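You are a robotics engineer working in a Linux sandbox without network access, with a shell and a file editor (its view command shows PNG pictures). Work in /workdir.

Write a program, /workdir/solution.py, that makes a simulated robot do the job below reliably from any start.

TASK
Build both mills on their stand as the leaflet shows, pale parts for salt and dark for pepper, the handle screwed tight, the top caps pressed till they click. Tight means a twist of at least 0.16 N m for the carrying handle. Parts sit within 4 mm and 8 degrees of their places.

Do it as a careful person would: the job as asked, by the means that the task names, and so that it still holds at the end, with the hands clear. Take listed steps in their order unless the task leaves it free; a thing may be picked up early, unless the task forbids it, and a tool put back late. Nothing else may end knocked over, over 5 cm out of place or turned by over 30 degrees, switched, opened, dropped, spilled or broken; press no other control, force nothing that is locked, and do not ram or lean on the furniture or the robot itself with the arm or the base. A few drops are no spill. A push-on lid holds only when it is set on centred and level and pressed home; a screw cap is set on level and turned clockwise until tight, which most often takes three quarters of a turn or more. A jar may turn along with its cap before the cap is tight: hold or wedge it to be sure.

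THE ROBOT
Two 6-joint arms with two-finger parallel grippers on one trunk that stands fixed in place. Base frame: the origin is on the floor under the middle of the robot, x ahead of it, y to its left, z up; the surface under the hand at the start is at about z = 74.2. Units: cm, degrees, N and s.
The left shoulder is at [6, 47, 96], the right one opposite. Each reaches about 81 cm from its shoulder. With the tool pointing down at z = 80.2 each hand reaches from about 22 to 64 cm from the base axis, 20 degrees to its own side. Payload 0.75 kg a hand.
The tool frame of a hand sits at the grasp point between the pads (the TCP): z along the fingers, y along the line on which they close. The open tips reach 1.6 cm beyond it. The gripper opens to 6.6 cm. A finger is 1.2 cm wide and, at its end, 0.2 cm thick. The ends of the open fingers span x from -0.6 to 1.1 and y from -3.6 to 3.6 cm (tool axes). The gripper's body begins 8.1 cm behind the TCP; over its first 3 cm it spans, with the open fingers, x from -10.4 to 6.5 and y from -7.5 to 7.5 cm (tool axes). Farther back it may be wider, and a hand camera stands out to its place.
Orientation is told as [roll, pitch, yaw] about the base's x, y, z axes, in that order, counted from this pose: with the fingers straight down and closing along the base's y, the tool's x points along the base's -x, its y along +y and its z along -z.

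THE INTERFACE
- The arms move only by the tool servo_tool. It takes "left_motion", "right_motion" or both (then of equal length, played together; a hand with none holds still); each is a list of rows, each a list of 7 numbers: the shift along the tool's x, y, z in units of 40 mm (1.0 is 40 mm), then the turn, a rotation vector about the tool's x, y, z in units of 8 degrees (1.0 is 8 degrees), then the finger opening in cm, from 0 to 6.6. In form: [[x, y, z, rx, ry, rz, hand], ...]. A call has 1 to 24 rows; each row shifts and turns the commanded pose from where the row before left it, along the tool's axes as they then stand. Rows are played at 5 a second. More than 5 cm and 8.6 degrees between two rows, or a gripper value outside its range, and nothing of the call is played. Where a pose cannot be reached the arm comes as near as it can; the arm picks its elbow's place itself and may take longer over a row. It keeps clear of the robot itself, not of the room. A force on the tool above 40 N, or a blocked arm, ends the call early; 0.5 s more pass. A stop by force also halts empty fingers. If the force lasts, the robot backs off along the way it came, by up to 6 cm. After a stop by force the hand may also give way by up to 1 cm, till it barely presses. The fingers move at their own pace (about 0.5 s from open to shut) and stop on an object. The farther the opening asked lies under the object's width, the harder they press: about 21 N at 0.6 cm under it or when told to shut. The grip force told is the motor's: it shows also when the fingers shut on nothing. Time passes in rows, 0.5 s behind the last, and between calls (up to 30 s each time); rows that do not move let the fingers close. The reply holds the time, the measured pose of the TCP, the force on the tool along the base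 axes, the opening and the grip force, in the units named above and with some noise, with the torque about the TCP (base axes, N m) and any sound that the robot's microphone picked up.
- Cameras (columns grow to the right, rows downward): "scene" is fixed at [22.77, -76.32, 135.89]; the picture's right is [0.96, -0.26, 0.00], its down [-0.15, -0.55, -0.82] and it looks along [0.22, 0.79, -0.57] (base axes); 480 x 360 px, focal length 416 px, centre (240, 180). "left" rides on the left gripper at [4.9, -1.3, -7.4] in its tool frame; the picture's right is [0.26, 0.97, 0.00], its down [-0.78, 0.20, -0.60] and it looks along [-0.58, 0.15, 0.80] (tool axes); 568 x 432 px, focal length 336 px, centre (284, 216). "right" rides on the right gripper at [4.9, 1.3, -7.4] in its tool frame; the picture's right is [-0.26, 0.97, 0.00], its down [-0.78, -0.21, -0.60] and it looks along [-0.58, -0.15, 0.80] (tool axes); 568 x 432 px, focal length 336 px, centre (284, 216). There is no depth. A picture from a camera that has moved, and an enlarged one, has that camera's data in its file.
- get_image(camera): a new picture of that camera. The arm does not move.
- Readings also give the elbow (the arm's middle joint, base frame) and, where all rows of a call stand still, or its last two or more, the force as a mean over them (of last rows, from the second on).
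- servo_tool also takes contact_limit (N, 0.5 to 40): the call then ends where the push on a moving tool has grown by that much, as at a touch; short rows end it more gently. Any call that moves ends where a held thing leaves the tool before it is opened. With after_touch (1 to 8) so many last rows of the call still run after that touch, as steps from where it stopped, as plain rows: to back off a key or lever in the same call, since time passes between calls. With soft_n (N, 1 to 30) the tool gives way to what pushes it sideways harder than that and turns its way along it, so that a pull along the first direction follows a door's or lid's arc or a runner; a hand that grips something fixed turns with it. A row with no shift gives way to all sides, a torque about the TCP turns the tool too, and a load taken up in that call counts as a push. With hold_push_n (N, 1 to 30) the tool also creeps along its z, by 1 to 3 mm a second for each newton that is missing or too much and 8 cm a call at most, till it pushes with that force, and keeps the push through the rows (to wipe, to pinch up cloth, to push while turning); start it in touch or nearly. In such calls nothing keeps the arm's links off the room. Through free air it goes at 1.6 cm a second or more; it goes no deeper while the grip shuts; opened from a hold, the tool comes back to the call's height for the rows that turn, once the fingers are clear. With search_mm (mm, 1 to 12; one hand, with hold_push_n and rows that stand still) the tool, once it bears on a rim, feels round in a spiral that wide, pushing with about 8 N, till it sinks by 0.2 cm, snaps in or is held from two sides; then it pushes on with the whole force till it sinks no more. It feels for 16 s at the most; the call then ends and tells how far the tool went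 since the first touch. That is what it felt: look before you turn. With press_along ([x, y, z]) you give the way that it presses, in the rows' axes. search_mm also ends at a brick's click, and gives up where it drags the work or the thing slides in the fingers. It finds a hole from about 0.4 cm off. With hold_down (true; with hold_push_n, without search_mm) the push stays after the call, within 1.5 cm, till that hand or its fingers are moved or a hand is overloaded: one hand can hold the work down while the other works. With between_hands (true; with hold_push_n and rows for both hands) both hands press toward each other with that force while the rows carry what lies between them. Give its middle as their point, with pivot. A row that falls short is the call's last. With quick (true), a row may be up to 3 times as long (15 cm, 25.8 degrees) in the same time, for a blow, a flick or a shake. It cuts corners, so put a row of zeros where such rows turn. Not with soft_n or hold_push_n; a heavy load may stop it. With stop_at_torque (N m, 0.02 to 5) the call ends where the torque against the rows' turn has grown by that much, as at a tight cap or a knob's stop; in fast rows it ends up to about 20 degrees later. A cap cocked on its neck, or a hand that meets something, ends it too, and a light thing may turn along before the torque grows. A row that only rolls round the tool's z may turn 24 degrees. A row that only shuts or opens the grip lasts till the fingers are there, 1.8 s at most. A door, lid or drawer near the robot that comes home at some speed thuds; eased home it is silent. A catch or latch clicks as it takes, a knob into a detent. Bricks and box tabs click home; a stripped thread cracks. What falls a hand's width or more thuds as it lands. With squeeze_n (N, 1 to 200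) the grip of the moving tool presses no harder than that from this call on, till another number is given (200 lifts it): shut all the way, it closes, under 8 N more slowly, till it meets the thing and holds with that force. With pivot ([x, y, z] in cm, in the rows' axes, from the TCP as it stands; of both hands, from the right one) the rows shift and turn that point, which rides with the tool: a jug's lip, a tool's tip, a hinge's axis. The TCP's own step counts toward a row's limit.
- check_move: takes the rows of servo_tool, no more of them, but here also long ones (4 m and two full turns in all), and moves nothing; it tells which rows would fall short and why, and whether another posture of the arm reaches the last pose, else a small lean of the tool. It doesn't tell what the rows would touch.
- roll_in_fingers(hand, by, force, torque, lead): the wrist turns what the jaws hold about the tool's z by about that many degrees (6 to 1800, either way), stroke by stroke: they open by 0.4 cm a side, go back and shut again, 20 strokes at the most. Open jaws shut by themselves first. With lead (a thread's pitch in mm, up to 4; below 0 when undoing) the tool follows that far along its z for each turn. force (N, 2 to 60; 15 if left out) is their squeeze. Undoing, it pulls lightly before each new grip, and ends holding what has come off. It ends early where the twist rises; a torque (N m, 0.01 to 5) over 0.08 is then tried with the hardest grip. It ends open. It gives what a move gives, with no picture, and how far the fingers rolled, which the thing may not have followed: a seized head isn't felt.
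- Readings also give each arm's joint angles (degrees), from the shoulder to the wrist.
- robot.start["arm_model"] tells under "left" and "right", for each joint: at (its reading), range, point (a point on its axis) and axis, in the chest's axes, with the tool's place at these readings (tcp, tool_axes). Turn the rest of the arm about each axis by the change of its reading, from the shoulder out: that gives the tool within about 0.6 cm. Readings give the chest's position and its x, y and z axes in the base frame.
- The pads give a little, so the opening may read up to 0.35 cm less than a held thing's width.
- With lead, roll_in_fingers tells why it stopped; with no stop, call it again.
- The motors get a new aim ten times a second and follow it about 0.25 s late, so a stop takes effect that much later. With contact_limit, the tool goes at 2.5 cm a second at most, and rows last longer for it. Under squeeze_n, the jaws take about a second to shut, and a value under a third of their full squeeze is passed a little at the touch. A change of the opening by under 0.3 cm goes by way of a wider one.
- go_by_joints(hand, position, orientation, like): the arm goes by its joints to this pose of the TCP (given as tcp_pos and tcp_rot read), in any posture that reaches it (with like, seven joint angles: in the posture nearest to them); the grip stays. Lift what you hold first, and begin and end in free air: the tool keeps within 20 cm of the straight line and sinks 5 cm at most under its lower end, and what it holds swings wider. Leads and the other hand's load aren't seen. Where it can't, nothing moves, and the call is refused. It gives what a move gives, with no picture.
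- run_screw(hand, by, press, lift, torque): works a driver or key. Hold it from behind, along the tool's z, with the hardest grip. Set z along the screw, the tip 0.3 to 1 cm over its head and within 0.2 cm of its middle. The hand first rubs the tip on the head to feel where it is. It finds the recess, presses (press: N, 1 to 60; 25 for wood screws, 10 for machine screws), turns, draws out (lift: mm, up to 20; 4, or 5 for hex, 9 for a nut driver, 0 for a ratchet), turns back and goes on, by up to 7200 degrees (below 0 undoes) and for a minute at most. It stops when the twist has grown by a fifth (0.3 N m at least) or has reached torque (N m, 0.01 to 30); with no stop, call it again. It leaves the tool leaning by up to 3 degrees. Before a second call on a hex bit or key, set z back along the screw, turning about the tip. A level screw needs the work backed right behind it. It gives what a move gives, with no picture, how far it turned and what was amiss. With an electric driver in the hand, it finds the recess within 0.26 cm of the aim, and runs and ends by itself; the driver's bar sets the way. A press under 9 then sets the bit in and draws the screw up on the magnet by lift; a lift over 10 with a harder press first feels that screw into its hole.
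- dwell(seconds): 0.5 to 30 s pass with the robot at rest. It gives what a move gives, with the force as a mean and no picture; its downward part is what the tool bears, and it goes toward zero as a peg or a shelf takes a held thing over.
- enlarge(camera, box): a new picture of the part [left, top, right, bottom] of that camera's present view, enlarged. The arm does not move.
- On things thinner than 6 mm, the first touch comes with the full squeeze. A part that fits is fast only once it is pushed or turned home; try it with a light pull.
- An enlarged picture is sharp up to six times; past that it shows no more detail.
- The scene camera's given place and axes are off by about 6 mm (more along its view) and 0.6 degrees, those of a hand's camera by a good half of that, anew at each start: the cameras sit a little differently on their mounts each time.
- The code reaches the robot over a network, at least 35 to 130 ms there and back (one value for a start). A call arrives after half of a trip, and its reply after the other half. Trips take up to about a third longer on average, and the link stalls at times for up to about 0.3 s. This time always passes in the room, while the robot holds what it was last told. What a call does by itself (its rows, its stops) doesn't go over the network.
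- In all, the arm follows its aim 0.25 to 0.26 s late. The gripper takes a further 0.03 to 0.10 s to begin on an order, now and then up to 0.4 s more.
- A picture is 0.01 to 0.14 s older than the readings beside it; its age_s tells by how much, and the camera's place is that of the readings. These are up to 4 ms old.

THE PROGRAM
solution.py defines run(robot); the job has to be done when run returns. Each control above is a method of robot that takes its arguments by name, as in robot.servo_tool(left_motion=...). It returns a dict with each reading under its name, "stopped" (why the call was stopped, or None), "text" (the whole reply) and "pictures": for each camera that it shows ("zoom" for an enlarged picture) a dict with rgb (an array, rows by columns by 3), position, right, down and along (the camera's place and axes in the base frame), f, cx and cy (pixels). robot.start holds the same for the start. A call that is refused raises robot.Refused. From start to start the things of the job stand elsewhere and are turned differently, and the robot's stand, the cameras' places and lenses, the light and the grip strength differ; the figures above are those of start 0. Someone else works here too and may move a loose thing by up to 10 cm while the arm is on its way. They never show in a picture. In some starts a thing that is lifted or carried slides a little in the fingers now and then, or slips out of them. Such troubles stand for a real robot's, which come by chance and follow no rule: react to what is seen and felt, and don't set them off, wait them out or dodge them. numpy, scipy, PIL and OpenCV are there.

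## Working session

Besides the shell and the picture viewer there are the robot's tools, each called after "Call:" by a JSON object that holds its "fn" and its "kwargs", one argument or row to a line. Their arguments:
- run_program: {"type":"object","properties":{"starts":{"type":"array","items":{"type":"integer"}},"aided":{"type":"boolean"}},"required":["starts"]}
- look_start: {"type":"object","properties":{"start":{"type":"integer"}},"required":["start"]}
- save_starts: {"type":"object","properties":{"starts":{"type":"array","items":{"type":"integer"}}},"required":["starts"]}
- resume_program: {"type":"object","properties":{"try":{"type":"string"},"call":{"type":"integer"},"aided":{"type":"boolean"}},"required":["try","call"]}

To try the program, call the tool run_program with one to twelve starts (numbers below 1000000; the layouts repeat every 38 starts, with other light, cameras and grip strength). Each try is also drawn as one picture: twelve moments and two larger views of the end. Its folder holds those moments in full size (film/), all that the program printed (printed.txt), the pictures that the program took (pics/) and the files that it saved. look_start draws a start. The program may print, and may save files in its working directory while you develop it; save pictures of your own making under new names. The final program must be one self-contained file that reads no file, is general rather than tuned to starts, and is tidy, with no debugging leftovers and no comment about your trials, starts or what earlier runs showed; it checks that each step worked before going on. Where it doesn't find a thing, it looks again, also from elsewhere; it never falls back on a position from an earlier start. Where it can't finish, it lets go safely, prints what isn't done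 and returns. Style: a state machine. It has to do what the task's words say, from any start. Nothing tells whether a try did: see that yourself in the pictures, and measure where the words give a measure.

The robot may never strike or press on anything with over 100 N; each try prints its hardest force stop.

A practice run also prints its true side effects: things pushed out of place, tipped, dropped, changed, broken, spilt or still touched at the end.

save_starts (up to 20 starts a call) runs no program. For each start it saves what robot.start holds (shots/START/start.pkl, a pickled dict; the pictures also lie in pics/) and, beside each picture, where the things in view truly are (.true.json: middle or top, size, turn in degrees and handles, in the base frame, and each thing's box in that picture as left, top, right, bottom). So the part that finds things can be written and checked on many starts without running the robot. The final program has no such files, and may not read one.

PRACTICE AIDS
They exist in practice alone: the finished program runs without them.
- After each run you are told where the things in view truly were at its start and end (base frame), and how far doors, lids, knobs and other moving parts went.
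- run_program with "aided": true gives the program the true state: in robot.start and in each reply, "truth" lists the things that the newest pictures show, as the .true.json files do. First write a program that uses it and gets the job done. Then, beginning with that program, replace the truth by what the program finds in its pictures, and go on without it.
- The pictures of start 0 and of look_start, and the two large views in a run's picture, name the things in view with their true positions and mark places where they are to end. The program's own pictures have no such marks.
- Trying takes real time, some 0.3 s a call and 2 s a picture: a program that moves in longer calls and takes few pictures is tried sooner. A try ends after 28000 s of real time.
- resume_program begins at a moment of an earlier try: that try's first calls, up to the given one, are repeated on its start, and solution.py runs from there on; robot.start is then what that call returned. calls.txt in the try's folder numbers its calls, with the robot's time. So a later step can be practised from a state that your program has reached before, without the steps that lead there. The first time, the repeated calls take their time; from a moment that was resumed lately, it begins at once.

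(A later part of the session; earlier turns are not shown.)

```bash
cd /workdir && cat src/e_arm.py src/f_plan.py
```

```text
# --------------------------------------------------------------------------------------
# The robot: its shape, its soft joints and its cameras
# --------------------------------------------------------------------------------------

OPEN = 6.6


def frustum(front, back):
    """Corners of a body between two rectangles (z, x from, x to, y from, y to) in tool axes."""
    return np.array([(x, y, z) for z, x0, x1, y0, y1 in (front, back) for x in (x0, x1) for y in (y0, y1)])


def filled(corners, largest):
    """Spheres (x, y, z, radius) that fill such a body."""
    spheres, length, depth = [], corners[0, 2] - corners[4, 2], 0.0
    while depth < length:
        low, high = (corners[i] + (corners[i + 4] - corners[i]) * depth / length for i in (0, 3))
        radius = np.clip((high - low)[:2].min() / 2, 0.15, largest)
        inset = np.clip(depth, 0.8 * radius, length - 0.8 * radius)
        xs, ys = (np.linspace(a + 0.8 * radius, b - 0.8 * radius, max(int(np.ceil((b - a) / (1.7 * radius) - 0.2)), 1))
                  for a, b in zip(low[:2], high[:2]))
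        spheres += [(x, y, corners[0, 2] - inset, radius) for x in xs for y in ys]
        depth = inset + max(1.4 * radius, 0.4) if inset < length - 0.8 * radius else length
    return np.array(spheres)


def arm_gap(spheres, others):
    """The least distance between two sets of spheres."""
    return (cdist(spheres[:, :3], others[:, :3]) - spheres[:, 3:] - others[:, 3]).min()


def sight_line(focus, eye):
    steps = np.arange(3, norm(eye - focus), 1.5)[:, None]
    return np.c_[focus + steps * unit(eye - focus), 0 * steps]


FINGER = [frustum((1.6, -0.15, 1.0, 0.0, 0.22), (-4.6, -2.4, 2.4, 0.1, 2.8)),
          frustum((-4.6, -2.9, 2.9, -0.1, 3.3), (-7.0, -3.0, 3.0, -0.1, 3.8))]
BODY = [frustum((-7.0, -3.7, 3.3, -7.8, 7.8), (-10.7, -4.2, 3.3, -7.8, 7.8)),
        frustum((-9.4, -11.5, -6.3, -2.9, 2.9), (-13.8, -11.5, -6.3, -2.9, 2.9)),
        frustum((-10.7, -6.3, -3.0, -1.6, 1.6), (-13.5, -6.3, -3.0, -1.6, 1.6)),
        frustum((-10.7, -3.3, 3.3, -3.3, 3.3), (-23.0, -3.3, 3.3, -3.3, 3.3))]
FINGER_SPHERES = np.vstack([filled(FINGER[0], 0.8), filled(FINGER[1], 1.2)])
BODY_SPHERES = np.vstack([filled(piece, size) for piece, size in zip(BODY, (1.3, 1.4, 1.4, 3.9))])
CUBE = frustum((1, -1, 1, -1, 1), (-1, -1, 1, -1, 1))
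LINK_RADIUS, LENS_RADIUS, LENS_MIDDLE = 4.0, 1.5, np.array([0.3, 0, -0.8])
FINGERS, LINKS = 2 * len(FINGER_SPHERES), 14

FRICTION = np.radians([0.1, 0.95, 0.3, 0.06, 0.15, 0.02])
OFFSET_DOUBT = np.diag(np.radians([1.0, 1.0, 1.2, 3.0, 3.0, 3.0]) ** 2)
DRIFT_DOUBT = deviations(0.08, 0.08, 0.2, 0.2)
BEARING = 13.0
MOUNT_DOUBT = deviations(0.27, 0.38, 0.35, 0.35)


class Offsets:
    def __init__(self, angles):
        self.angles = angles

    def moved(self, step):
        return Offsets(self.angles + step)


class Joints(Frame):
    """The tool's pose from the joint readings q and their unknown offsets."""

    def __init__(self, kinematics, q):
        super().__init__(Offsets(np.zeros(6)))
        self.kinematics, self.q = kinematics, q

    @property
    def pose(self):
        return self.kinematics.pose(self.q + self.local.angles)

    def twists(self):
        _, points, axes = self.kinematics.chain(self.q + self.local.angles)
        return np.c_[np.cross(points, axes), axes].T


def camera_pose(data):
    u, _, v = np.linalg.svd(np.c_[data["right"], data["down"], data["along"]])
    return Pose(data["position"], u @ v)


class Arm:
    """One arm. Postures are true joint angles; `aim` is what its motors were last told."""

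    def __init__(self, side, start, belief):
        self.side, self.belief, self.sign = side, belief, 1 if side == "left" else -1
        self.kinematics = Kinematics(start["arm_model"][side], np.array(start["chest position"]))
        self.joints = Joints(self.kinematics, self.kinematics.angles(start[side + "_joint angles"]))
        self.tool = Frame(parent=self.joints)
        self.opening, self.held, self.held_width = OPEN, None, 0.0
        belief.loosen(self.joints, OFFSET_DOUBT)
        belief.loosen(self.tool, DRIFT_DOUBT)
        self.read(start)
        self.aim = self.joints.q.copy()
        self.camera = Frame(self.tool.pose.inv() @ camera_pose(start["pictures"][side]), self.tool)
        belief.loosen(self.camera, MOUNT_DOUBT)

    def read(self, reply):
        q = self.kinematics.angles(reply[self.side + "_joint angles"])
        rounding = reply[self.side + "_tcp_pos"] - self.kinematics.pose(q).p
        q += np.linalg.pinv(self.kinematics.jacobian(q)[:3]) @ rounding
        keep = np.exp(-max(norm(q - self.joints.q) - 0.005, 0) / 0.8)
        self.tool.local = Pose().towards(self.tool.local, keep)
        self.belief.loosen(self.tool, DRIFT_DOUBT * (1 - keep ** 2), keep)
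        self.joints.q, self.width = q, reply[self.side + "_width"]

    def holds(self):
        return self.held is not None and self.width > 0.6 * self.held_width

    @property
    def posture(self):
        return self.joints.q + self.joints.local.angles

    def posture_for(self, pose, margin=9.0):
        """The posture that puts the tool at a pose; None if within `margin` degrees of a limit or a straight joint."""
        q = self.kinematics.solve(pose @ self.tool.local.inv())
        if q is None:
            return None
        read = np.degrees(q - self.joints.local.angles)
        low, high = np.degrees([self.kinematics.low, self.kinematics.high])
        room = np.r_[read - low, (high - read) * [1, 3, 1, 1, 1, 1], read[4], read[2] - 17, (170 - abs(read[3])) / 2]
        return q if room.min() > margin else None

    def spheres(self, q=None, width=None):
        """The room that the arm takes: finger spheres first."""
        tool, points, _ = self.kinematics.chain(self.posture if q is None else q)
        finger = FINGER_SPHERES + [0, (self.width if width is None else width) / 2, 0, 0]
        lens = np.r_[self.camera.local.p + LENS_MIDDLE, LENS_RADIUS]
        hand = np.vstack([finger, finger * [1, -1, 1, 1], lens, BODY_SPHERES])
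        hand[:, :3] = (tool @ self.tool.local).out(hand[:, :3])
        links = np.vstack([np.linspace(points[i], points[i + 1], LINKS // 2 + 1)[1:] for i in (1, 2)])
        return np.vstack([hand, np.c_[links, np.full(len(links), LINK_RADIUS)]])

    def load(self, q):
        """The room that the held thing takes."""
        if not self.held:
            return np.zeros((0, 4))
        return self.held.spheres(self.kinematics.pose(q) @ self.tool.local @ self.held.local)

    def room(self):
        """The room that the arm and its load take now."""
        return np.vstack([self.spheres(), self.load(self.posture)])

    def cover(self, picture):
        """Mark where this arm is in a picture's way."""
        tool, points, _ = self.kinematics.chain(self.posture)
        own = picture.camera is self.camera
        doubt = np.sqrt(np.trace(self.belief.spread(self.tool, picture.camera, tool.p)) / 3)
        pieces = [(piece + [0, self.width / 2, 0]) * [1, side, 1] for piece in FINGER for side in (1, -1)]
        if not own:
            pieces += BODY + [1.2 * CUBE + self.camera.local.p + LENS_MIDDLE]
            box = CUBE * LINK_RADIUS * 0.75
            for i in (1, 2):
                picture.cover(np.vstack([points[i] + box, points[i + 1] + box]), 0)
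        for piece in pieces:
            picture.cover(self.tool.pose.out(piece), 0.03 + min(doubt, 0.5))

    def sag(self, q):
        """How far the shoulder's aim must lie above its reading to carry the arm."""
        reach = norm((self.kinematics.pose(q).p - self.kinematics.shoulder)[:2])
        return np.radians([0, -0.026 * (reach - 33), 0, 0, 0, 0])

    def aim_at(self, aim):
        """Rows that take the motors' aim straight to new joint angles."""
        command, target = self.kinematics.pose(self.aim), self.kinematics.pose(aim)
        count = int(max(norm(target.p - command.p) / 4.6, np.degrees(norm(target.minus(command)[3:])) / 8)) + 1
        self.aim, rows = aim, []
        for k in range(count):
            step = command.towards(target, 1 / (count - k))
            shift, spin = command.into(step.p) / 4, np.degrees(rotvec(command.R.T @ step.R)) / 8
            rows.append([*shift.tolist(), *spin.tolist(), self.opening])
            command = step
        return rows

    def rows(self, postures):
        """Rows that lead through the postures, each joint aimed past its friction."""
        last, rows = self.joints.q, []
        lag = self.aim - last - self.sag(last)
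        self.sliding = np.zeros(6)
        for q in np.array(postures) - self.joints.local.angles:
            way, urge = np.sign(q - last), np.minimum(np.abs(q - last) / np.radians(0.06), 1)
            lag = lag + urge * (way * np.clip(way * lag, FRICTION, FRICTION + np.radians(0.8)) - lag)
            self.sliding, last = np.where(urge == 1, way, self.sliding), q
            rows += self.aim_at(q + self.sag(q) + lag)
        return rows

    def anchor(self, before):
        """A joint that has just slid trails its aim by its friction: keep the reckoned aim in step with that."""
        q = self.joints.q
        slid = (q - before) * self.sliding > np.radians(0.2)
        trust = min(0.3 + 2 * norm(q - before), 0.7)
        self.aim = self.aim + trust * slid * (q + self.sag(q) + self.sliding * FRICTION - self.aim)


def eased(arm, stops, pace):
    """Postures through the stops, about `pace` cm apart at the tool and closer at both ends."""
    poses = [arm.kinematics.pose(q) for q in stops]
    moves = np.array([b.minus(a) for a, b in zip(poses, poses[1:])])
    sizes = np.max([norm(moves[:, :3], axis=1), np.degrees(norm(moves[:, 3:], axis=1)) / 2.2,
                    np.degrees(np.abs(np.diff(stops, axis=0)).max(1)) / 4], axis=0) + 1e-6
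    count = int(sizes.sum() / pace) + 1
    share = np.linspace(0, 1, count + 1 + (count > 2))[1:]
    along = sizes.sum() * (share + (3 * share ** 2 - 2 * share ** 3 - share) * 0.4)
    return list(np.transpose([np.interp(along, np.r_[0, sizes.cumsum()], angles) for angles in np.transpose(stops)]))


class Rig:
    """The robot as a whole, and what is believed about it."""

    def __init__(self, robot):
        self.robot, self.belief = robot, Belief()
        self.arms = [Arm(side, robot.start, self.belief) for side in ("left", "right")]
        self.scene = Frame(camera_pose(robot.start["pictures"]["scene"]))
        self.belief.loosen(self.scene, deviations(0.7, 0.7, 0.6, 0.6))
        self.cameras = {self.scene: "scene", **{arm.camera: arm.side for arm in self.arms}}
        self.lenses, self.reply, self.heard = robot.start["pictures"], robot.start, ""

    def call(self, control, **arguments):
        try:
            reply = getattr(self.robot, control)(**arguments)
        except self.robot.Refused as refusal:
            raise Trouble(f"{control} was refused: {refusal}") from refusal
        self.heard += str(reply.get("heard") or "")
        return reply

    def other(self, arm):
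        return self.arms[arm is self.arms[0]]

    def note(self, reply):
        self.reply = reply
        for arm in self.arms:
            arm.read(reply)
        return reply

    def rest(self, seconds=0.5):
        return self.note(self.call("dwell", seconds=seconds))

    def play(self, arm, postures, touching=False):
        """Move an arm through postures, and make sure that it follows."""
        for leg in np.array_split(postures, (len(postures) + 21) // 22):
            before, rows = arm.joints.q, arm.rows(leg)
            for k in range(0, len(rows), 24):
                self.servo(arm, rows[k:k + 24])
            miss = arm.joints.pose.minus(arm.kinematics.pose(leg[-1]))
            if norm(miss[:3]) > 2.2 or np.degrees(norm(miss[3:])) > 5:
                arm.aim = arm.aim if touching else arm.joints.q + arm.sag(arm.joints.q)
                raise Trouble(f"the {arm.side} arm falls short of its aim")
            if not touching:
                arm.anchor(before)

    def servo(self, arm, rows):
        stopped = self.note(self.call("servo_tool", **{arm.side + "_motion": rows}))["stopped"]
        if stopped:
            arm.aim = arm.joints.q.copy()
            if "left the tool" in stopped:
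                arm.held_width = np.inf
            raise Trouble(stopped)
        if arm.held and not arm.holds():
            raise Trouble(f"the {arm.held.kind} slipped out")

    def ease(self, arm):
        """Stop pressing: aim the motors at where the arm is."""
        self.servo(arm, arm.aim_at(arm.joints.q + arm.sag(arm.joints.q)))

    def grip(self, arm, opening):
        arm.opening = float(opening)
        self.servo(arm, [[0.0] * 6 + [arm.opening]] * 3)

    def settle(self, arm, goal, point=np.zeros(3), across=0.1, height=0.2, tries=5):
        """Nudge the tool till a point of it lies this close to where `goal` puts it, or it bears on something."""
        for attempt in range(tries + 1):
            tool = arm.tool.pose
            miss = np.r_[goal.out(point) - tool.out(point), goal.minus(tool)[3:]]
            done = norm(miss[:2]) < across and abs(miss[2]) < height and np.degrees(norm(miss[3:5])) < 1.0
            if done or attempt == tries or self.reply[arm.side + "_ft_force"][2] > BEARING:
                return done
            twists = arm.joints.twists()
            moves = np.vstack([twists[:3] + np.cross(twists[3:].T, tool.out(point)).T, twists[3:]])
            care = 1 / np.r_[across, across, height, np.radians([1.0, 1.0, 3.0])]
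            reluctance = np.diag(1 / np.radians([2.0, 0.7, 1.2, 6.0, 3.0, 6.0]))
            system, wanted = np.vstack([moves * care[:, None], reluctance]), np.r_[miss * care, np.zeros(6)]
            step = np.linalg.lstsq(system, wanted, rcond=None)[0]
            self.play(arm, [arm.posture + step / 2, arm.posture + step])

    def sees(self, camera, point):
        """Whether a point lies in a camera's field, with no other arm in between."""
        lens, q = self.lenses[self.cameras[camera]], camera.pose.into(point)
        sight = sight_line(point, camera.pose.p)
        return (np.abs(q[:2]) * lens["f"] < 0.9 * q[2] * np.array([lens["cx"], lens["cy"]])).all() and all(
            arm_gap(sight, arm.spheres()[FINGERS:]) > 0 for arm in self.arms if arm.camera is not camera)

    def look(self, camera, focus=None, size=0.0):
        """A new picture; with a focus, enlarged to show about `size` cm to each side of that point."""
        name = self.cameras[camera]
        whole = self.lenses[name]
        frame = np.array(np.shape(whole["rgb"])[1::-1])
        half = frame / 2
        if focus is not None:
            q = camera.pose.into(focus)
            half = half * np.clip(size * whole["f"] / q[2] / half[1], 1 / 6, 1)
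        if half[0] > 0.45 * frame[0]:
            data = self.call("get_image", camera=name)["pictures"][name]
        else:
            middle = np.clip(np.array([whole["cx"], whole["cy"]]) + whole["f"] * q[:2] / q[2], half, frame - half)
            box = np.r_[middle - half, middle + half].tolist()
            data = self.call("enlarge", camera=name, box=box)["pictures"]["zoom"]
        picture = Picture(data, camera, self.reply)
        for arm in self.arms:
            arm.cover(picture)
        return picture


# --------------------------------------------------------------------------------------
# Planning grips and ways
# --------------------------------------------------------------------------------------

FINGERTIP, FINGERNAIL, PAD = np.array([[1.0, 0.0, 1.6], [-0.15, 0.0, 1.6], [0.3, 0.0, -0.6]])
TALLEST = 17.3
DECK_FRONT, DECK_TOP = 19.0, 84.0


class Surroundings:
    """Strange things may stand round the kit: only the room over a slope that rises from its rim counts as free."""

    OUTWARD = np.array([turn_z(degrees)[:2, 0] for degrees in range(-90, 91, 15)])
    RIMS = (4.5, 8.0, 12.0)

    def __init__(self, places=()):
        self.places, self.rim = np.reshape(places, (-1, 2)), self.RIMS[0]

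    def distance(self, points):
        height = points[:, 2] - TABLE
        if not len(self.places):
            return height - TALLEST
        beyond = (points[:, :2] @ self.OUTWARD.T - (self.places @ self.OUTWARD.T).max(0)).max(1) - self.rim
        return np.max([0.6 * height - 0.8 * beyond, height - 13, self.places[:, 0].min() - 3 - points[:, 0]], axis=0)


def gaps(spheres, things):
    """How far each sphere stays from the things, the table and the robot's own deck."""
    flat = spheres.reshape(-1, 4)
    distance = np.minimum(flat[:, 2] - TABLE, norm(np.maximum(flat[:, ::2] - [DECK_FRONT, DECK_TOP], 0), axis=1))
    near = distance - flat[:, 3] < TALLEST + 7
    distance[near] = np.min([distance[near]] + [thing.distance(flat[near, :3]) for thing in things], axis=0)
    return (distance - flat[:, 3]).reshape(spheres.shape[:-1])


def bearing(vector):
    return np.degrees(np.arctan2(vector[1], vector[0]))


def lifted(pose, height):
    return pose.moved(UP * height)


def backed(pose, distance):
    return pose.moved(-distance * pose.axis)


def hold(lean, contact, height, depth):
    """The tool in a part's frame: its point `contact` is `height` above the part's base and `depth` beyond its axis."""
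    R = leaning(0, lean)
    return Pose(np.array([depth, 0, height]) - R @ contact, R)


def awkwardness(postures, arm):
    """What speaks against working finely in these postures."""
    read = np.degrees(np.array(postures) - arm.joints.local.angles)
    return (np.maximum(20 - read[:, 4].min(), 0) / 8) ** 2 + (np.maximum(45 - read[:, 2].min(), 0) / 12) ** 2 \
        + (np.maximum(read[:, 1].max() - 60, 0) / 7) ** 2 + (np.abs(read[:, 3]).max() / 130) ** 2


def rate(arm, poses, things, touched, width):
    """The cost of taking the tool through poses, where the fingers may come close to `touched`; inf if it cannot."""
    postures = []
    for pose in poses:
        postures.append(arm.posture_for(pose))
        if postures[-1] is None:
            return np.inf
    spheres = np.array([arm.spheres(q, width) for q in postures])
    body = gaps(spheres[:, FINGERS:], things).min()
    if body < 0.35:
        return np.inf
    fingers = gaps(spheres[:, :FINGERS], [thing for thing in things if thing not in touched]).min()
    if fingers < 0.1:
        return np.inf
    return awkwardness(postures, arm) + 1.5 * max(2.2 - body, 0) ** 2 + 2 * max(0.8 - fingers, 0) ** 2


def best_turn(arm, base, poses_at, things, touched, width):
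    """The cheapest way to stand round a thing's axis: its cost, and the thing's frame turned that way."""
    ahead = bearing(base.R.T @ (0.3 * unit(base.p - arm.kinematics.shoulder) - UP))
    best = (np.inf, base)
    for change in sorted(range(-100, 101, 10), key=abs):
        frame, cost = base @ Pose(R=turn_z(ahead + change)), (change / 70) ** 2
        if cost < best[0]:
            cost += rate(arm, poses_at(frame), things, touched, width)
            best = min(best, (cost, frame), key=lambda pair: pair[0])
    return best


def sweep(arm, point, grip, things, width):
    """The widest range of headings through which the tool can turn a thing that stands at a point."""
    headings = bearing(point - arm.kinematics.shoulder) + np.arange(-55, 56, 5)
    costs = [rate(arm, [Pose(point + UP * z, turn_z(h)) @ grip for z in (0, 4)], things, [], width) for h in headings]
    free = headings[np.array(costs) < 2.5]
    widest = max(np.split(free, np.flatnonzero(np.diff(free) > 6) + 1), key=len)
    return (widest[0], widest[-1]) if len(widest) else (0.0, 0.0)


def postures_for(arm, poses):
    postures = [arm.posture_for(pose, 1.0) for pose in poses]
    if any(q is None for q in postures):
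        raise Trouble(f"a move is out of the {arm.side} arm's reach")
    return postures


def line(arm, goal, pace=0.8):
    """Postures along the straight way to a pose."""
    start = arm.tool.pose
    count = int(max(norm(goal.p - start.p), np.degrees(norm(goal.minus(start)[3:])) / 3) / pace) + 1
    return postures_for(arm, [start.towards(goal, (k + 1) / count) for k in range(count)])


def raised(arm, q, height):
    """The posture with the tool lifted to a height, drawn in and leaned as far as that takes; None if there is none."""
    pose = arm.kinematics.pose(q)
    inward = unit((arm.kinematics.shoulder - pose.p) * [1, 1, 0])
    for pull, dip in sorted(product(range(0, 16, 2), (0, 10, 20, 30)), key=lambda pair: pair[0] + 0.3 * pair[1]):
        step = np.r_[UP * (height - pose.p[2]) + pull * inward, np.radians(dip) * np.cross(inward, UP)]
        higher = arm.posture_for(pose.moved(step), 5.0) if step[2] > 0.5 else None
        if higher is not None:
            return higher
    return None


def route(arm, goal, things, other, pace=2.6):
    """Postures to the goal on the lowest way up, across and down that keeps clear; None if there is none."""
    up, down, best = [arm.posture], [goal], (-0.9, None)
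    width = max(arm.width, arm.opening)
    for height in np.arange(min(arm.kinematics.pose(q).p[2] for q in up + down), TABLE + 48, 3.0):
        for ladder in (up, down):
            ladder += [q for q in [raised(arm, ladder[0], height)] if q is not None]
        legs = [leg for leg in (up, [up[-1], down[-1]], down[::-1]) if len(leg) > 1]
        fine = up[:1] + [q for leg in legs for q in eased(arm, leg, 1.5)]
        spheres = np.array([np.vstack([arm.spheres(q, width), arm.load(q)]) for q in fine])
        clear = np.minimum(gaps(spheres, things).min(1), [arm_gap(s, other) - 2 for s in spheres])
        gone = np.r_[0, np.cumsum(norm(np.diff(spheres[:, 0, :3], axis=0), axis=1))]
        wanted = np.minimum(np.minimum(clear[0] + 0.15 * gone, clear[-1] + 0.15 * (gone[-1] - gone)) - 0.3, 2.0)
        spare = (clear - wanted).min()
        if spare > best[0] and clear.min() > min(clear[0], clear[-1], 0.9) - 0.3:
            best = (spare, [q for leg in legs for q in eased(arm, leg, pace) + leg[-1:]][:-1])
        if spare >= 0:
            break
    return best[1]


def viewing(arm, focus, heading, slope, distance):
    """The tool's pose that has the hand's camera look down at a point, clear of the fingers."""
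    R = leaning(heading - 9 * arm.sign * np.cos(np.radians(slope)), 64 - slope)
    sight = turn_z(heading) @ [np.cos(np.radians(slope)), 0, -np.sin(np.radians(slope))]
    return Pose(focus - distance * sight - R @ arm.camera.local.p, R)
```

```bash
cd /workdir && cat src/g_find.py src/h_kit.py src/i_survey.py
```

```text
# --------------------------------------------------------------------------------------
# Finding things on the table
# --------------------------------------------------------------------------------------

Find = namedtuple("Find", "score thing")
WORK_AREA = np.array([[20.0, -44.0], [74.0, 44.0]])
STAND_AREA = np.array([[36.0, -18.0], [60.0, 18.0]])
RACKED = ("spindle", "handle")


def evidence(pictures, thing, shifts, blur, others=(), spacing=7.0):
    """For each level shift of a thing, the edge evidence along its outlines."""
    total, views = np.zeros(len(shifts)), np.zeros(len(shifts))
    for picture in pictures:
        if not picture.shows(thing.middle + shifts[::7]).any():
            continue
        outline = Outline(picture, thing, others, spacing, whole=True)
        if len(outline) < 4:
            continue
        every = len(outline) // 90 + 1
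        points, bins = picture.pose.into(outline.points[::every]), direction_bins(outline.across[::every])
        q = points.astype(np.float32)[:, None] + (shifts @ picture.pose.R).astype(np.float32)
        depth = np.maximum(q[..., 2], 1)
        u, v = (np.round(q[..., k] / depth * picture.f + picture.centre[k]).astype(np.int32) for k in (0, 1))
        seen = (u >= 0) & (u < picture.size[0]) & (v >= 0) & (v < picture.size[1])
        u, v = u * seen, v * seen
        seen &= picture.blind[v, u] == 0
        weight = len(outline) / (len(outline) + 12)
        total += weight * (picture.ridge_maps(blur)[bins[:, None], v, u] * seen).mean(0, np.float32)
        views += weight * seen.mean(0)
    return total / 100 / (views + 1)


def lattice(reach, pitch):
    steps = np.arange(-reach + pitch / 2, reach, pitch)
    return np.array([(x, y, 0) for x in steps for y in steps])


def pinpoint(pictures, kind, pose, others):
    """The best place for a thing close to a given pose."""
    shifts = lattice(0.35, 0.07)
    scores = evidence(pictures, Thing(kind, pose), shifts, 1.0, others, 4.0)
    return Find(scores.max(), Thing(kind, pose.moved(shifts[scores.argmax()])))


def is_alike(pose, other):
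    return norm(pose.minus(other) * [1, 1, 1, 8, 8, 8]) < 1.0


def is_within(thing, area):
    return (area[0] < thing.middle[:2]).all() and (thing.middle[:2] < area[1]).all()


def search(pictures, kind, resting, area, others=(), count=6):
    """The likeliest places in an area for a thing that rests in one of the given ways, best first."""
    tiles = np.ceil((area[1] - area[0]) / 12).astype(int)
    centres = [np.r_[area.mean(0) + 12 * (np.array(ij) - (tiles - 1) / 2), 0] for ij in np.ndindex(*tiles)]
    coarse, peaks = lattice(6, 0.3), []
    for pose, centre in product(resting, centres):
        scores = evidence(pictures, Thing(kind, pose.moved(centre)), coarse, 2.0)
        for _ in range(3):
            best = scores.argmax()
            peaks.append((scores[best], pose.moved(centre + coarse[best])))
            scores[norm(coarse - coarse[best], axis=1) < 1.5] = -1
    finds = []
    for _, pose in sorted(peaks, key=lambda peak: -peak[0]):
        if len(finds) < count and not any(is_alike(pose, find.thing.pose) for find in finds):
            finds.append(pinpoint(pictures, kind, pose, others))
    return sorted(finds, key=lambda find: -find.score)


def around(point, reach):
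    return point[:2] + np.array([[-reach], [reach]])


def standing(heights=(0.0,), headings=(0,)):
    return [Pose(UP * (TABLE + height), turn_z(heading)) for height in heights for heading in headings]


def lying(kind):
    """The ways in which a part may lie on its side."""
    shape = SHAPES[kind]
    near, far = shape.width_at(0) / 2, shape.width_at(shape.height) / 2
    droop = np.arctan2(near - far, shape.height)
    return [Pose(UP * (TABLE + near), turn_z(heading) @ turn_y(np.pi / 2 + droop))
            for heading in np.arange(0, 360, np.clip(60 / shape.height, 4, 15))]


def has_room(thing, things):
    """Whether a thing could be there without running into the others."""
    spheres = thing.spheres()
    solid = [other for other in things if not (other.kind == "rack" and thing.kind in RACKED)]
    needed = np.maximum(spheres[:, 3] - 0.7, spheres[:, 3] / 2)
    return all((other.distance(spheres[:, :3]) > needed).all() for other in solid)


def shade(pictures, thing):
    """How pale a thing's near side looks."""
    radius, bottom, top = thing.shape.bulk[-1, :3]
    axis = thing.pose.out(np.linspace(bottom, top, 9)[3:-1, None] * UP)
    samples = []
    for picture in pictures:
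        points = axis + 0.9 * radius * unit((picture.pose.p - axis) * [1, 1, 0])
        points = points[picture.shows(points)]
        if len(points):
            samples += list(picture.sample(picture.tone, picture.project(points)[0][None])[0].mean(1))
    return np.median(samples) if samples else 0.0


# --------------------------------------------------------------------------------------
# The kit: what goes where, and how it is best taken there
# --------------------------------------------------------------------------------------

Handling = namedtuple("Handling", "seat contact heights depth gates")
Gate = namedtuple("Gate", "kind height play")
Step = namedtuple("Step", "kind mill")
Goal = namedtuple("Goal", "point rise near step")
Plan = namedtuple("Plan", "cost part goal arm grip facing")

# seat: the part's base above the stand's underside; contact, heights, depth: where the fingers take it;
# gates: the narrow places that its base passes on the way down.
ROD_TIP = SHAPES["spindle"].height
HANDLING = {
    "handle": Handling(STAND_TOP, PAD, (15.0,), 0.0, [Gate("stand", 4.0, 0.1)]),
    "foot": Handling(SEAT_FLOOR, FINGERTIP, (0.9,), 0.1, [Gate("stand", STAND_TOP, 0.1)]),
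    "spindle": Handling(2.05, FINGERTIP, (10.0, 7.0), 0.5, [Gate("foot", 1.3, 0.1)]),
    "spring": Handling(4.4, FINGERTIP, (0.4, 0.8), 0.1, [Gate("spindle", ROD_TIP, 0.1)]),
    "ring": Handling(2.05, FINGERTIP, (1.5,), 0.1, [Gate("spindle", ROD_TIP, 0.5), Gate("foot", 1.8, 0.1)]),
    "barrel": Handling(3.45, FINGERTIP, (4.2,), 0.3, [Gate("spindle", ROD_TIP, 0.5), Gate("ring", 2.8, 0.1)]),
    "collar": Handling(9.85, FINGERTIP, (0.65,), 0.1, [Gate("spindle", ROD_TIP, 0.1), Gate("barrel", 7.0, 0.1)]),
    "head": Handling(11.45, FINGERTIP, (0.6,), 0.2, [Gate("spindle", ROD_TIP, 0.1)]),
    "cap": Handling(14.8, FINGERTIP, (0.4,), 0.1, [Gate("spindle", ROD_TIP, 0.1)]),
}
MILLS = {"salt": -SEAT_X, "pepper": SEAT_X, None: 0.0}
STEPS = [Step("handle", None)] + [Step(kind, mill) for kind in list(HANDLING)[1:] for mill in ("salt", "pepper")]
PALE_OR_DARK = ("spindle", "ring", "head")
EASY = 5.0


def grip_width(kind):
    return SHAPES[kind].width_at(HANDLING[kind].heights[0] + 0.3)


def opening_for(kind):
    return min(grip_width(kind) + 2.2, OPEN)


def grip_for(part, lean, height):
    """How the fingers take a part; if it lies, they reach as far round it as the table lets them."""
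    if part.tilt > 45:
        return hold(lean, FINGERNAIL, height, min(part.pose.out(UP * height)[2] - TABLE - 0.3, 1.2))
    return hold(lean, HANDLING[part.kind].contact, height, HANDLING[part.kind].depth)


def lift_for(part):
    return 3.2 + 1.5 * (part.pose.p[2] > TABLE + 0.3)


class Kit:
    """Where the stand, the rack and the parts are, and which steps are left."""

    def __init__(self):
        self.stand, self.racks, self.loose, self.built = Thing("stand", Pose()), [], [], {}
        self.todo, self.surroundings = list(STEPS), Surroundings()

    @property
    def things(self):
        return [self.stand, *self.racks, *self.built.values(), *self.loose]

    def mill(self, step):
        return [self.stand] + [thing for done, thing in self.built.items() if done.mill == step.mill]

    def seat(self, step):
        return self.stand.pose.out([MILLS[step.mill], SEAT_Y, HANDLING[step.kind].seat])

    def guide(self, step, gate):
        return self.stand if gate.kind == "stand" else self.built[Step(gate.kind, step.mill)]

    def gate_point(self, step, gate):
        axis = [MILLS[step.mill], SEAT_Y] if gate.kind == "stand" else [0, 0]
        return self.guide(step, gate).pose.out([*axis, gate.height])

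    def seat_goal(self, step):
        first = self.gate_point(step, HANDLING[step.kind].gates[0])
        return Goal(self.seat(step), first[2] + 1.5 - self.seat(step)[2], self.mill(step), step)

    def is_seated(self, part, step):
        off = part.pose.p - self.seat(step)
        return norm(off[:2]) < 1.0 and -0.45 < off[2] < 0.3 and part.tilt < 6

    def is_threaded(self, part, step):
        """Whether a part is past the first narrow place on the way to its seat."""
        off = part.pose.p - self.gate_point(step, HANDLING[step.kind].gates[0])
        return part.kind == step.kind and norm(off[:2]) < 2.0 and off[2] < -0.28 and part.tilt < 35

    def part_for(self, step):
        parts = [thing for thing in self.loose if thing.kind == step.kind]
        needed = sum(other.kind == step.kind for other in self.todo) if step.kind in PALE_OR_DARK else 1
        threaded = [part for part in parts if self.is_threaded(part, step)]
        if threaded or len(parts) < needed:
            return threaded[0] if threaded else None
        if step.kind in PALE_OR_DARK:
            return (max if step.mill == "salt" else min)(parts, key=lambda part: part.shade)
        mirror = self.stand.pose.out([-MILLS[step.mill], SEAT_Y, 0])
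        return min(parts, key=lambda part: norm((part.pose.p - self.seat(step))[:2]) - norm((part.pose.p - mirror)[:2]))

    def mount(self, part):
        self.loose.remove(part)
        self.built[self.todo.pop(0)] = part

    def without(self, part):
        kit = copy(self)
        kit.loose = [thing for thing in self.loose if thing is not part]
        return kit

    def after_step(self):
        """The kit as it will be after the next step."""
        step = self.todo[0]
        later = self.without(self.part_for(step))
        later.built, later.todo = {**self.built, step: Thing(step.kind, Pose(self.seat(step)))}, self.todo[1:]
        return later

    def obstacles(self, *ignored):
        return [thing for thing in self.things if thing not in ignored] + [self.surroundings]

    def taking(self, arm, part, grip):
        """The cost of picking a part up with a grip, and its frame turned to suit the arm."""
        def poses(frame):
            tool = frame @ grip
            return [tool, backed(tool, 3), backed(tool, 6.5), lifted(tool, lift_for(part) + 0.5)]
        base = Pose(part.pose.p, turn(swing(UP, part.pose.axis) * (part.tilt > 4)))
        near = [part] + (self.mill(self.todo[0]) if self.is_threaded(part, self.todo[0]) else [])
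        return best_turn(arm, base, poses, self.obstacles(), near, opening_for(part.kind))

    def placing(self, arm, part, grip, goal):
        """The cost of setting it down at a goal, and its frame there."""
        def poses(frame):
            tool = frame @ grip
            return [tool, lifted(tool, goal.rise / 2), lifted(tool, goal.rise + 0.5), backed(tool, 4)]
        if goal.step == STEPS[0]:
            low, high = sweep(arm, goal.point, grip, self.obstacles(part), opening_for(part.kind))
            return (110 - (high - low)) / 15 if high - low > 35 else np.inf, Pose(goal.point, turn_z((low + high) / 2))
        return best_turn(arm, Pose(goal.point), poses, self.obstacles(part), goal.near, opening_for(part.kind))

    def plan(self, arms, part, goals, enough=0.0):
        """The cheapest way to take a part to one of the goals, or the first that costs less than `enough`."""
        handling, best = HANDLING[part.kind], Plan(np.inf, part, None, None, None, None)
        for lean, height, arm in product(sorted(range(10, 86, 5), key=lambda a: abs(a - 35)), handling.heights, arms):
            grip = grip_for(part, lean, height)
            taking, frame = self.taking(arm, part, grip)
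            for goal in goals:
                across = arm.sign * (goal.point[1] - self.stand.pose.p[1]) < -3
                cost = taking + abs(lean - 35) / 100 + 1.5 * across + 0.3 * (height != handling.heights[0])
                cost += self.placing(arm, part, grip, goal)[0] if cost < best.cost else 0
                if cost < best.cost:
                    best = Plan(cost, part, goal, arm, grip, frame.R)
            if best.cost < enough:
                break
        return best

    def plan_step(self, arms, enough=0.0):
        return self.plan(arms, self.part_for(self.todo[0]), [self.seat_goal(self.todo[0])], enough)

    def free_spots(self, part, count=4):
        """Goals on bare table between the robot and the stand, the roomiest first."""
        middle = self.stand.pose.p
        near = self.surroundings.places[:, 0].min() + 1
        spots = np.array([(x, middle[1] + y, TABLE) for x in np.arange(near, middle[0] - 6) for y in range(-18, 19)])
        room = np.min([thing.distance(spots + UP) for thing in self.obstacles(part)[:-1]], axis=0) - part.shape.radius
        worth, goals = np.minimum(room, 5) + np.minimum(middle[0] - spots[:, 0], 14) / 5, []
        while len(goals) < count and (worth * (room > 1.2)).max() > 0:
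            spot = spots[(worth * (room > 1.2)).argmax()]
            goals.append(Goal(spot, 3.0, [], None))
            worth[norm(spots - spot, axis=1) < 6] = 0
        return goals

    def in_the_way(self, arms, part, limit):
        """The parts round a part without which it could be mounted at a cost under the limit."""
        near = [other for other in self.loose if other is not part and norm(other.pose.p - part.pose.p) < 18]
        goals = [self.seat_goal(self.todo[0])]
        return [other for other in near if self.without(other).plan(arms, part, goals, limit).cost < limit]

    def outlook(self, arms):
        """The kit as it will be before each step to come, with the cost of that step."""
        kit = self
        while kit.todo:
            part = kit.part_for(kit.todo[0])
            yield kit, kit.plan_step(arms, EASY).cost if part and not kit.is_threaded(part, kit.todo[0]) else 0
            kit = kit.after_step()

    def errands(self, arms):
        """Parts that are best set aside to ease a hard step, each with the step before which to do so."""
        errands, kits = {}, []
        for kit, direct in self.outlook(arms):
            kits.append(kit)
            if direct > EASY:
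                part = kit.part_for(kit.todo[0])
                options = [(earlier.plan(arms, thing, earlier.free_spots(thing, 2), 1.0).cost
                            - 0.05 * k + (thing is not part), thing, earlier.todo[0])
                           for thing in [part] + kit.in_the_way(arms, part, EASY) for k, earlier in enumerate(kits)]
                cost, thing, step = min(options, key=lambda option: option[0])
                if cost < min(direct - 2, 3 * EASY):
                    errands.setdefault(thing, step)
        return errands

    def plan_aside(self, arms, part):
        """The way to set a part aside that most eases the steps to come; None if no way does."""
        def hardship(kit):
            return sum(np.clip(cost - EASY, 0, 5 * EASY) for _, cost in kit.outlook(arms))

        best = (hardship(self) - 0.5, None)
        for k, goal in enumerate(self.free_spots(part, 6)):
            plan, later = self.plan(arms, part, [goal], 1.0), self.without(part)
            later.loose.append(Thing(part.kind, Pose(goal.point), shade=part.shade))
            effort = max(plan.cost - EASY, 0) + 0.1 * (min(plan.cost, EASY) + k)
            if effort < best[0]:
                best = min(best, (effort + hardship(later), plan), key=lambda pair: pair[0])
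        return best[1]


# --------------------------------------------------------------------------------------
# Looking over the whole table
# --------------------------------------------------------------------------------------

PRESENT, CLEAR = 0.42, 0.52
SURE = 0.165
SLIDES = list(product((0.6, 1.5, 2.6), (0, -7, 7, -14, 14, -21, 21)))
TILES = [(x, y) for x in (36, 58) for y in (-20, 18)]
# Where a hand looks, from which way and how steeply: x, y, heading, slope (mirrored for the right hand).
VIEWS = ((40, 8, -45, 50), (35, 24, -75, 60), (50, 24, -90, 60), (45, 8, -90, 60), (33, 10, -15, 80),
         (40, 16, 30, 60), (50, 24, 60, 60), (58, 10, -25, 45))


def doubt(thing):
    """How far a thing may have strayed unnoticed from where it is believed to be."""
    if thing.kind not in HANDLING:
        return deviations(0.05, 0.01, 0.05, 0.2)
    if isinstance(thing.parent, Thing):
        return deviations(0.05, 0.03, 0.3, 0.01)
    if thing.parent:
        lever = np.eye(6)
        lever[:3, 3:] = np.cross(np.eye(3), thing.local.p - HANDLING[thing.kind].contact).T
        return lever @ np.diag(np.r_[0.12, 0.05, 0.12, np.radians([0.6, 1.5, 0.6])] ** 2) @ lever.T
    if thing.tilt > 45:
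        return deviations(0.15, 0.05, 1.0, 3.0)
    if thing.kind == "spindle":
        return deviations(0.06, 0.12, 0.2, 0.01)
    return deviations(0.15, 0.03, 2.0 if thing.kind == "head" else 0.2, 0.01)


def slid(thing, drop, degrees):
    """A held thing's place in the tool's frame, had it slid down and swung between the fingers."""
    contact = HANDLING[thing.kind].contact
    return Pose(contact - drop * thing.parent.pose.R[2], turn_y(np.radians(degrees))) @ Pose(-contact) @ thing.local


class Survey:
    """Pictures from all round, in which the kit is found anew."""

    def __init__(self, rig, kit, pictures):
        self.rig, self.belief, self.kit, self.pictures = rig, rig.belief, kit, pictures

    def taken_by(self, camera):
        return [picture for picture in self.pictures if picture.camera is camera]

    def recall(self):
        """Fit each picture with the arms as they then stood; then aim each again with all that was learnt."""
        now = self.rig.reply
        for learning, picture in product((True, False), self.pictures):
            self.rig.note(picture.readings)
            saved = self.belief.saved()
            self.belief.fit([picture], self.kit.things)
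            if not learning:
                self.belief.restore(saved)
        self.rig.note(now)

    def find_fingers(self):
        """Fit each hand's camera to its own dark fingers, the one thing that all its pictures share."""
        for arm in self.rig.arms:
            palest = np.max([picture.rgb for picture in self.taken_by(arm.camera)], axis=0)
            outline = Picture(dict(self.rig.lenses[arm.side], rgb=np.clip(palest, 60, 110)), arm.camera)
            self.belief.fit([outline], [Thing("open fingers", Pose(), arm.tool)], coarse=(20.0, 12.0, 6.0))

    def find_stand(self):
        """Keep the stand where it was if it is clearly there; else take the best of that and some new finds."""
        stand, overhead = self.kit.stand, self.taken_by(self.rig.scene)
        saved, fixed = self.belief.saved(), [stand, *self.kit.built.values()]
        best, resting = (PRESENT, None), standing(headings=range(-120, -59, 3))
        finds = (find for pictures in (overhead, self.pictures)
                 for find in search(pictures, "stand", resting, STAND_AREA)[:3])
        for find in chain([None], finds):
            if find:
                stand.local = find.thing.pose
                self.belief.loosen(stand, deviations(1.5, 0.03, 0.1, 2.0), keep=0)
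            else:
                self.belief.loosen(stand, 25 * doubt(stand))
            self.belief.fit(overhead, fixed)
            best = max(best, (support(overhead, fixed, fixed), self.belief.saved()), key=lambda pair: pair[0])
            self.belief.restore(saved)
            if best[0] > CLEAR + 0.05:
                break
        if not best[1]:
            raise Trouble("the stand is not to be seen")
        self.belief.restore(best[1])

    def find_rack(self):
        """Look for the rack under each standing spindle and where it was before; what is in it stands on its floor."""
        kit, resting = self.kit, standing(headings=range(0, 180, 4))
        earlier, kit.racks = kit.racks, []
        for rack in earlier:
            self.belief.forget(rack)
        racked = [thing for thing in kit.loose
                  if thing.kind in RACKED and thing.tilt < 4 and thing.pose.p[2] < TABLE + 1]
        finds = chain((search(self.pictures, "rack", resting, around(thing.pose.p, 11), kit.things)[0]
                       for thing in racked if thing.kind == "spindle"),
                      (pinpoint(self.pictures, "rack", rack.pose, kit.things) for rack in earlier))
        rack = next((find.thing for find in finds if find.score > 0.7 * SURE), None)
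        if rack:
            self.belief.loosen(rack, 25 * doubt(rack))
            kit.racks.append(rack)
        for thing in racked:
            base = np.r_[thing.pose.p[:2], TABLE + RACK_FLOOR]
            thing.local = Pose(base - UP * RACK_FLOOR * all(rack.distance(base[None]) > 0 for rack in kit.racks))

    def strays(self, lost, reach):
        """Where a part that was lost may have got to: on its side, on the stand, or part way to its seat."""
        step, things, area = self.kit.todo[0], self.kit.things, around(lost.middle, reach)
        finds = search(self.pictures, lost.kind, lying(lost.kind) + standing([STAND_TOP]), area, things)
        finds = [find for find in finds
                 if find.thing.tilt > 45 or self.kit.stand.distance(find.thing.pose.p[None] - UP) < 0]
        goal = self.kit.seat_goal(step)
        if lost.kind == step.kind and norm((lost.pose.p - goal.point)[:2]) < 4:
            finds += [pinpoint(self.pictures, lost.kind, Pose(goal.point + UP * height), things)
                      for height in np.arange(0, goal.rise, 0.15)]
        return finds

    def find_parts(self, lost, reach, refuted, bears_out):
        """Replace the loose parts by the best finds that have room together; doubtful ones must be borne out."""
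        kit, earlier = self.kit, self.kit.loose
        kit.loose, wanted = [], Counter(step.kind for step in kit.todo)
        for thing in earlier:
            self.belief.forget(thing)
        self.recall()
        finds = self.strays(lost, reach) if lost and lost.kind in wanted else []
        finds += [pinpoint(self.pictures, thing.kind, thing.pose, kit.things) for thing in earlier]
        for kind in wanted:
            heights = (0.0, RACK_FLOOR) if kind in RACKED else (0.0,)
            finds += search(self.pictures, kind, standing(heights), WORK_AREA, kit.things)

        def trust(find):
            alike = [thing for thing in refuted if thing.kind == find.thing.kind]
            return find.score / 2 ** sum(norm(thing.middle - find.thing.middle) < 1.5 for thing in alike)

        rejected = []
        for find in sorted(finds, key=trust, reverse=True):
            thing = find.thing
            others = [other for other in rejected if other.kind == thing.kind]
            if not wanted[thing.kind] or len(others) > 8 or any(is_alike(thing.pose, other.pose) for other in others):
                continue
            neighbours = kit.loose if kit.is_threaded(thing, kit.todo[0]) else kit.things
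            if is_within(thing, WORK_AREA) and has_room(thing, neighbours):
                if (trust(find) > SURE and thing.tilt < 45 and thing.kind != "spindle") or bears_out(thing):
                    wanted[thing.kind] -= 1
                    kit.loose.append(thing)
                else:
                    rejected.append(thing)
        self.find_rack()
        for thing in kit.loose:
            threaded = kit.is_threaded(thing, kit.todo[0])
            self.belief.loosen(thing, 2 * doubt(thing) + deviations(0, 0.2, 5.0, 0) * threaded)
        self.recall()
        for thing in kit.loose:
            thing.shade = shade(self.pictures, thing)
```

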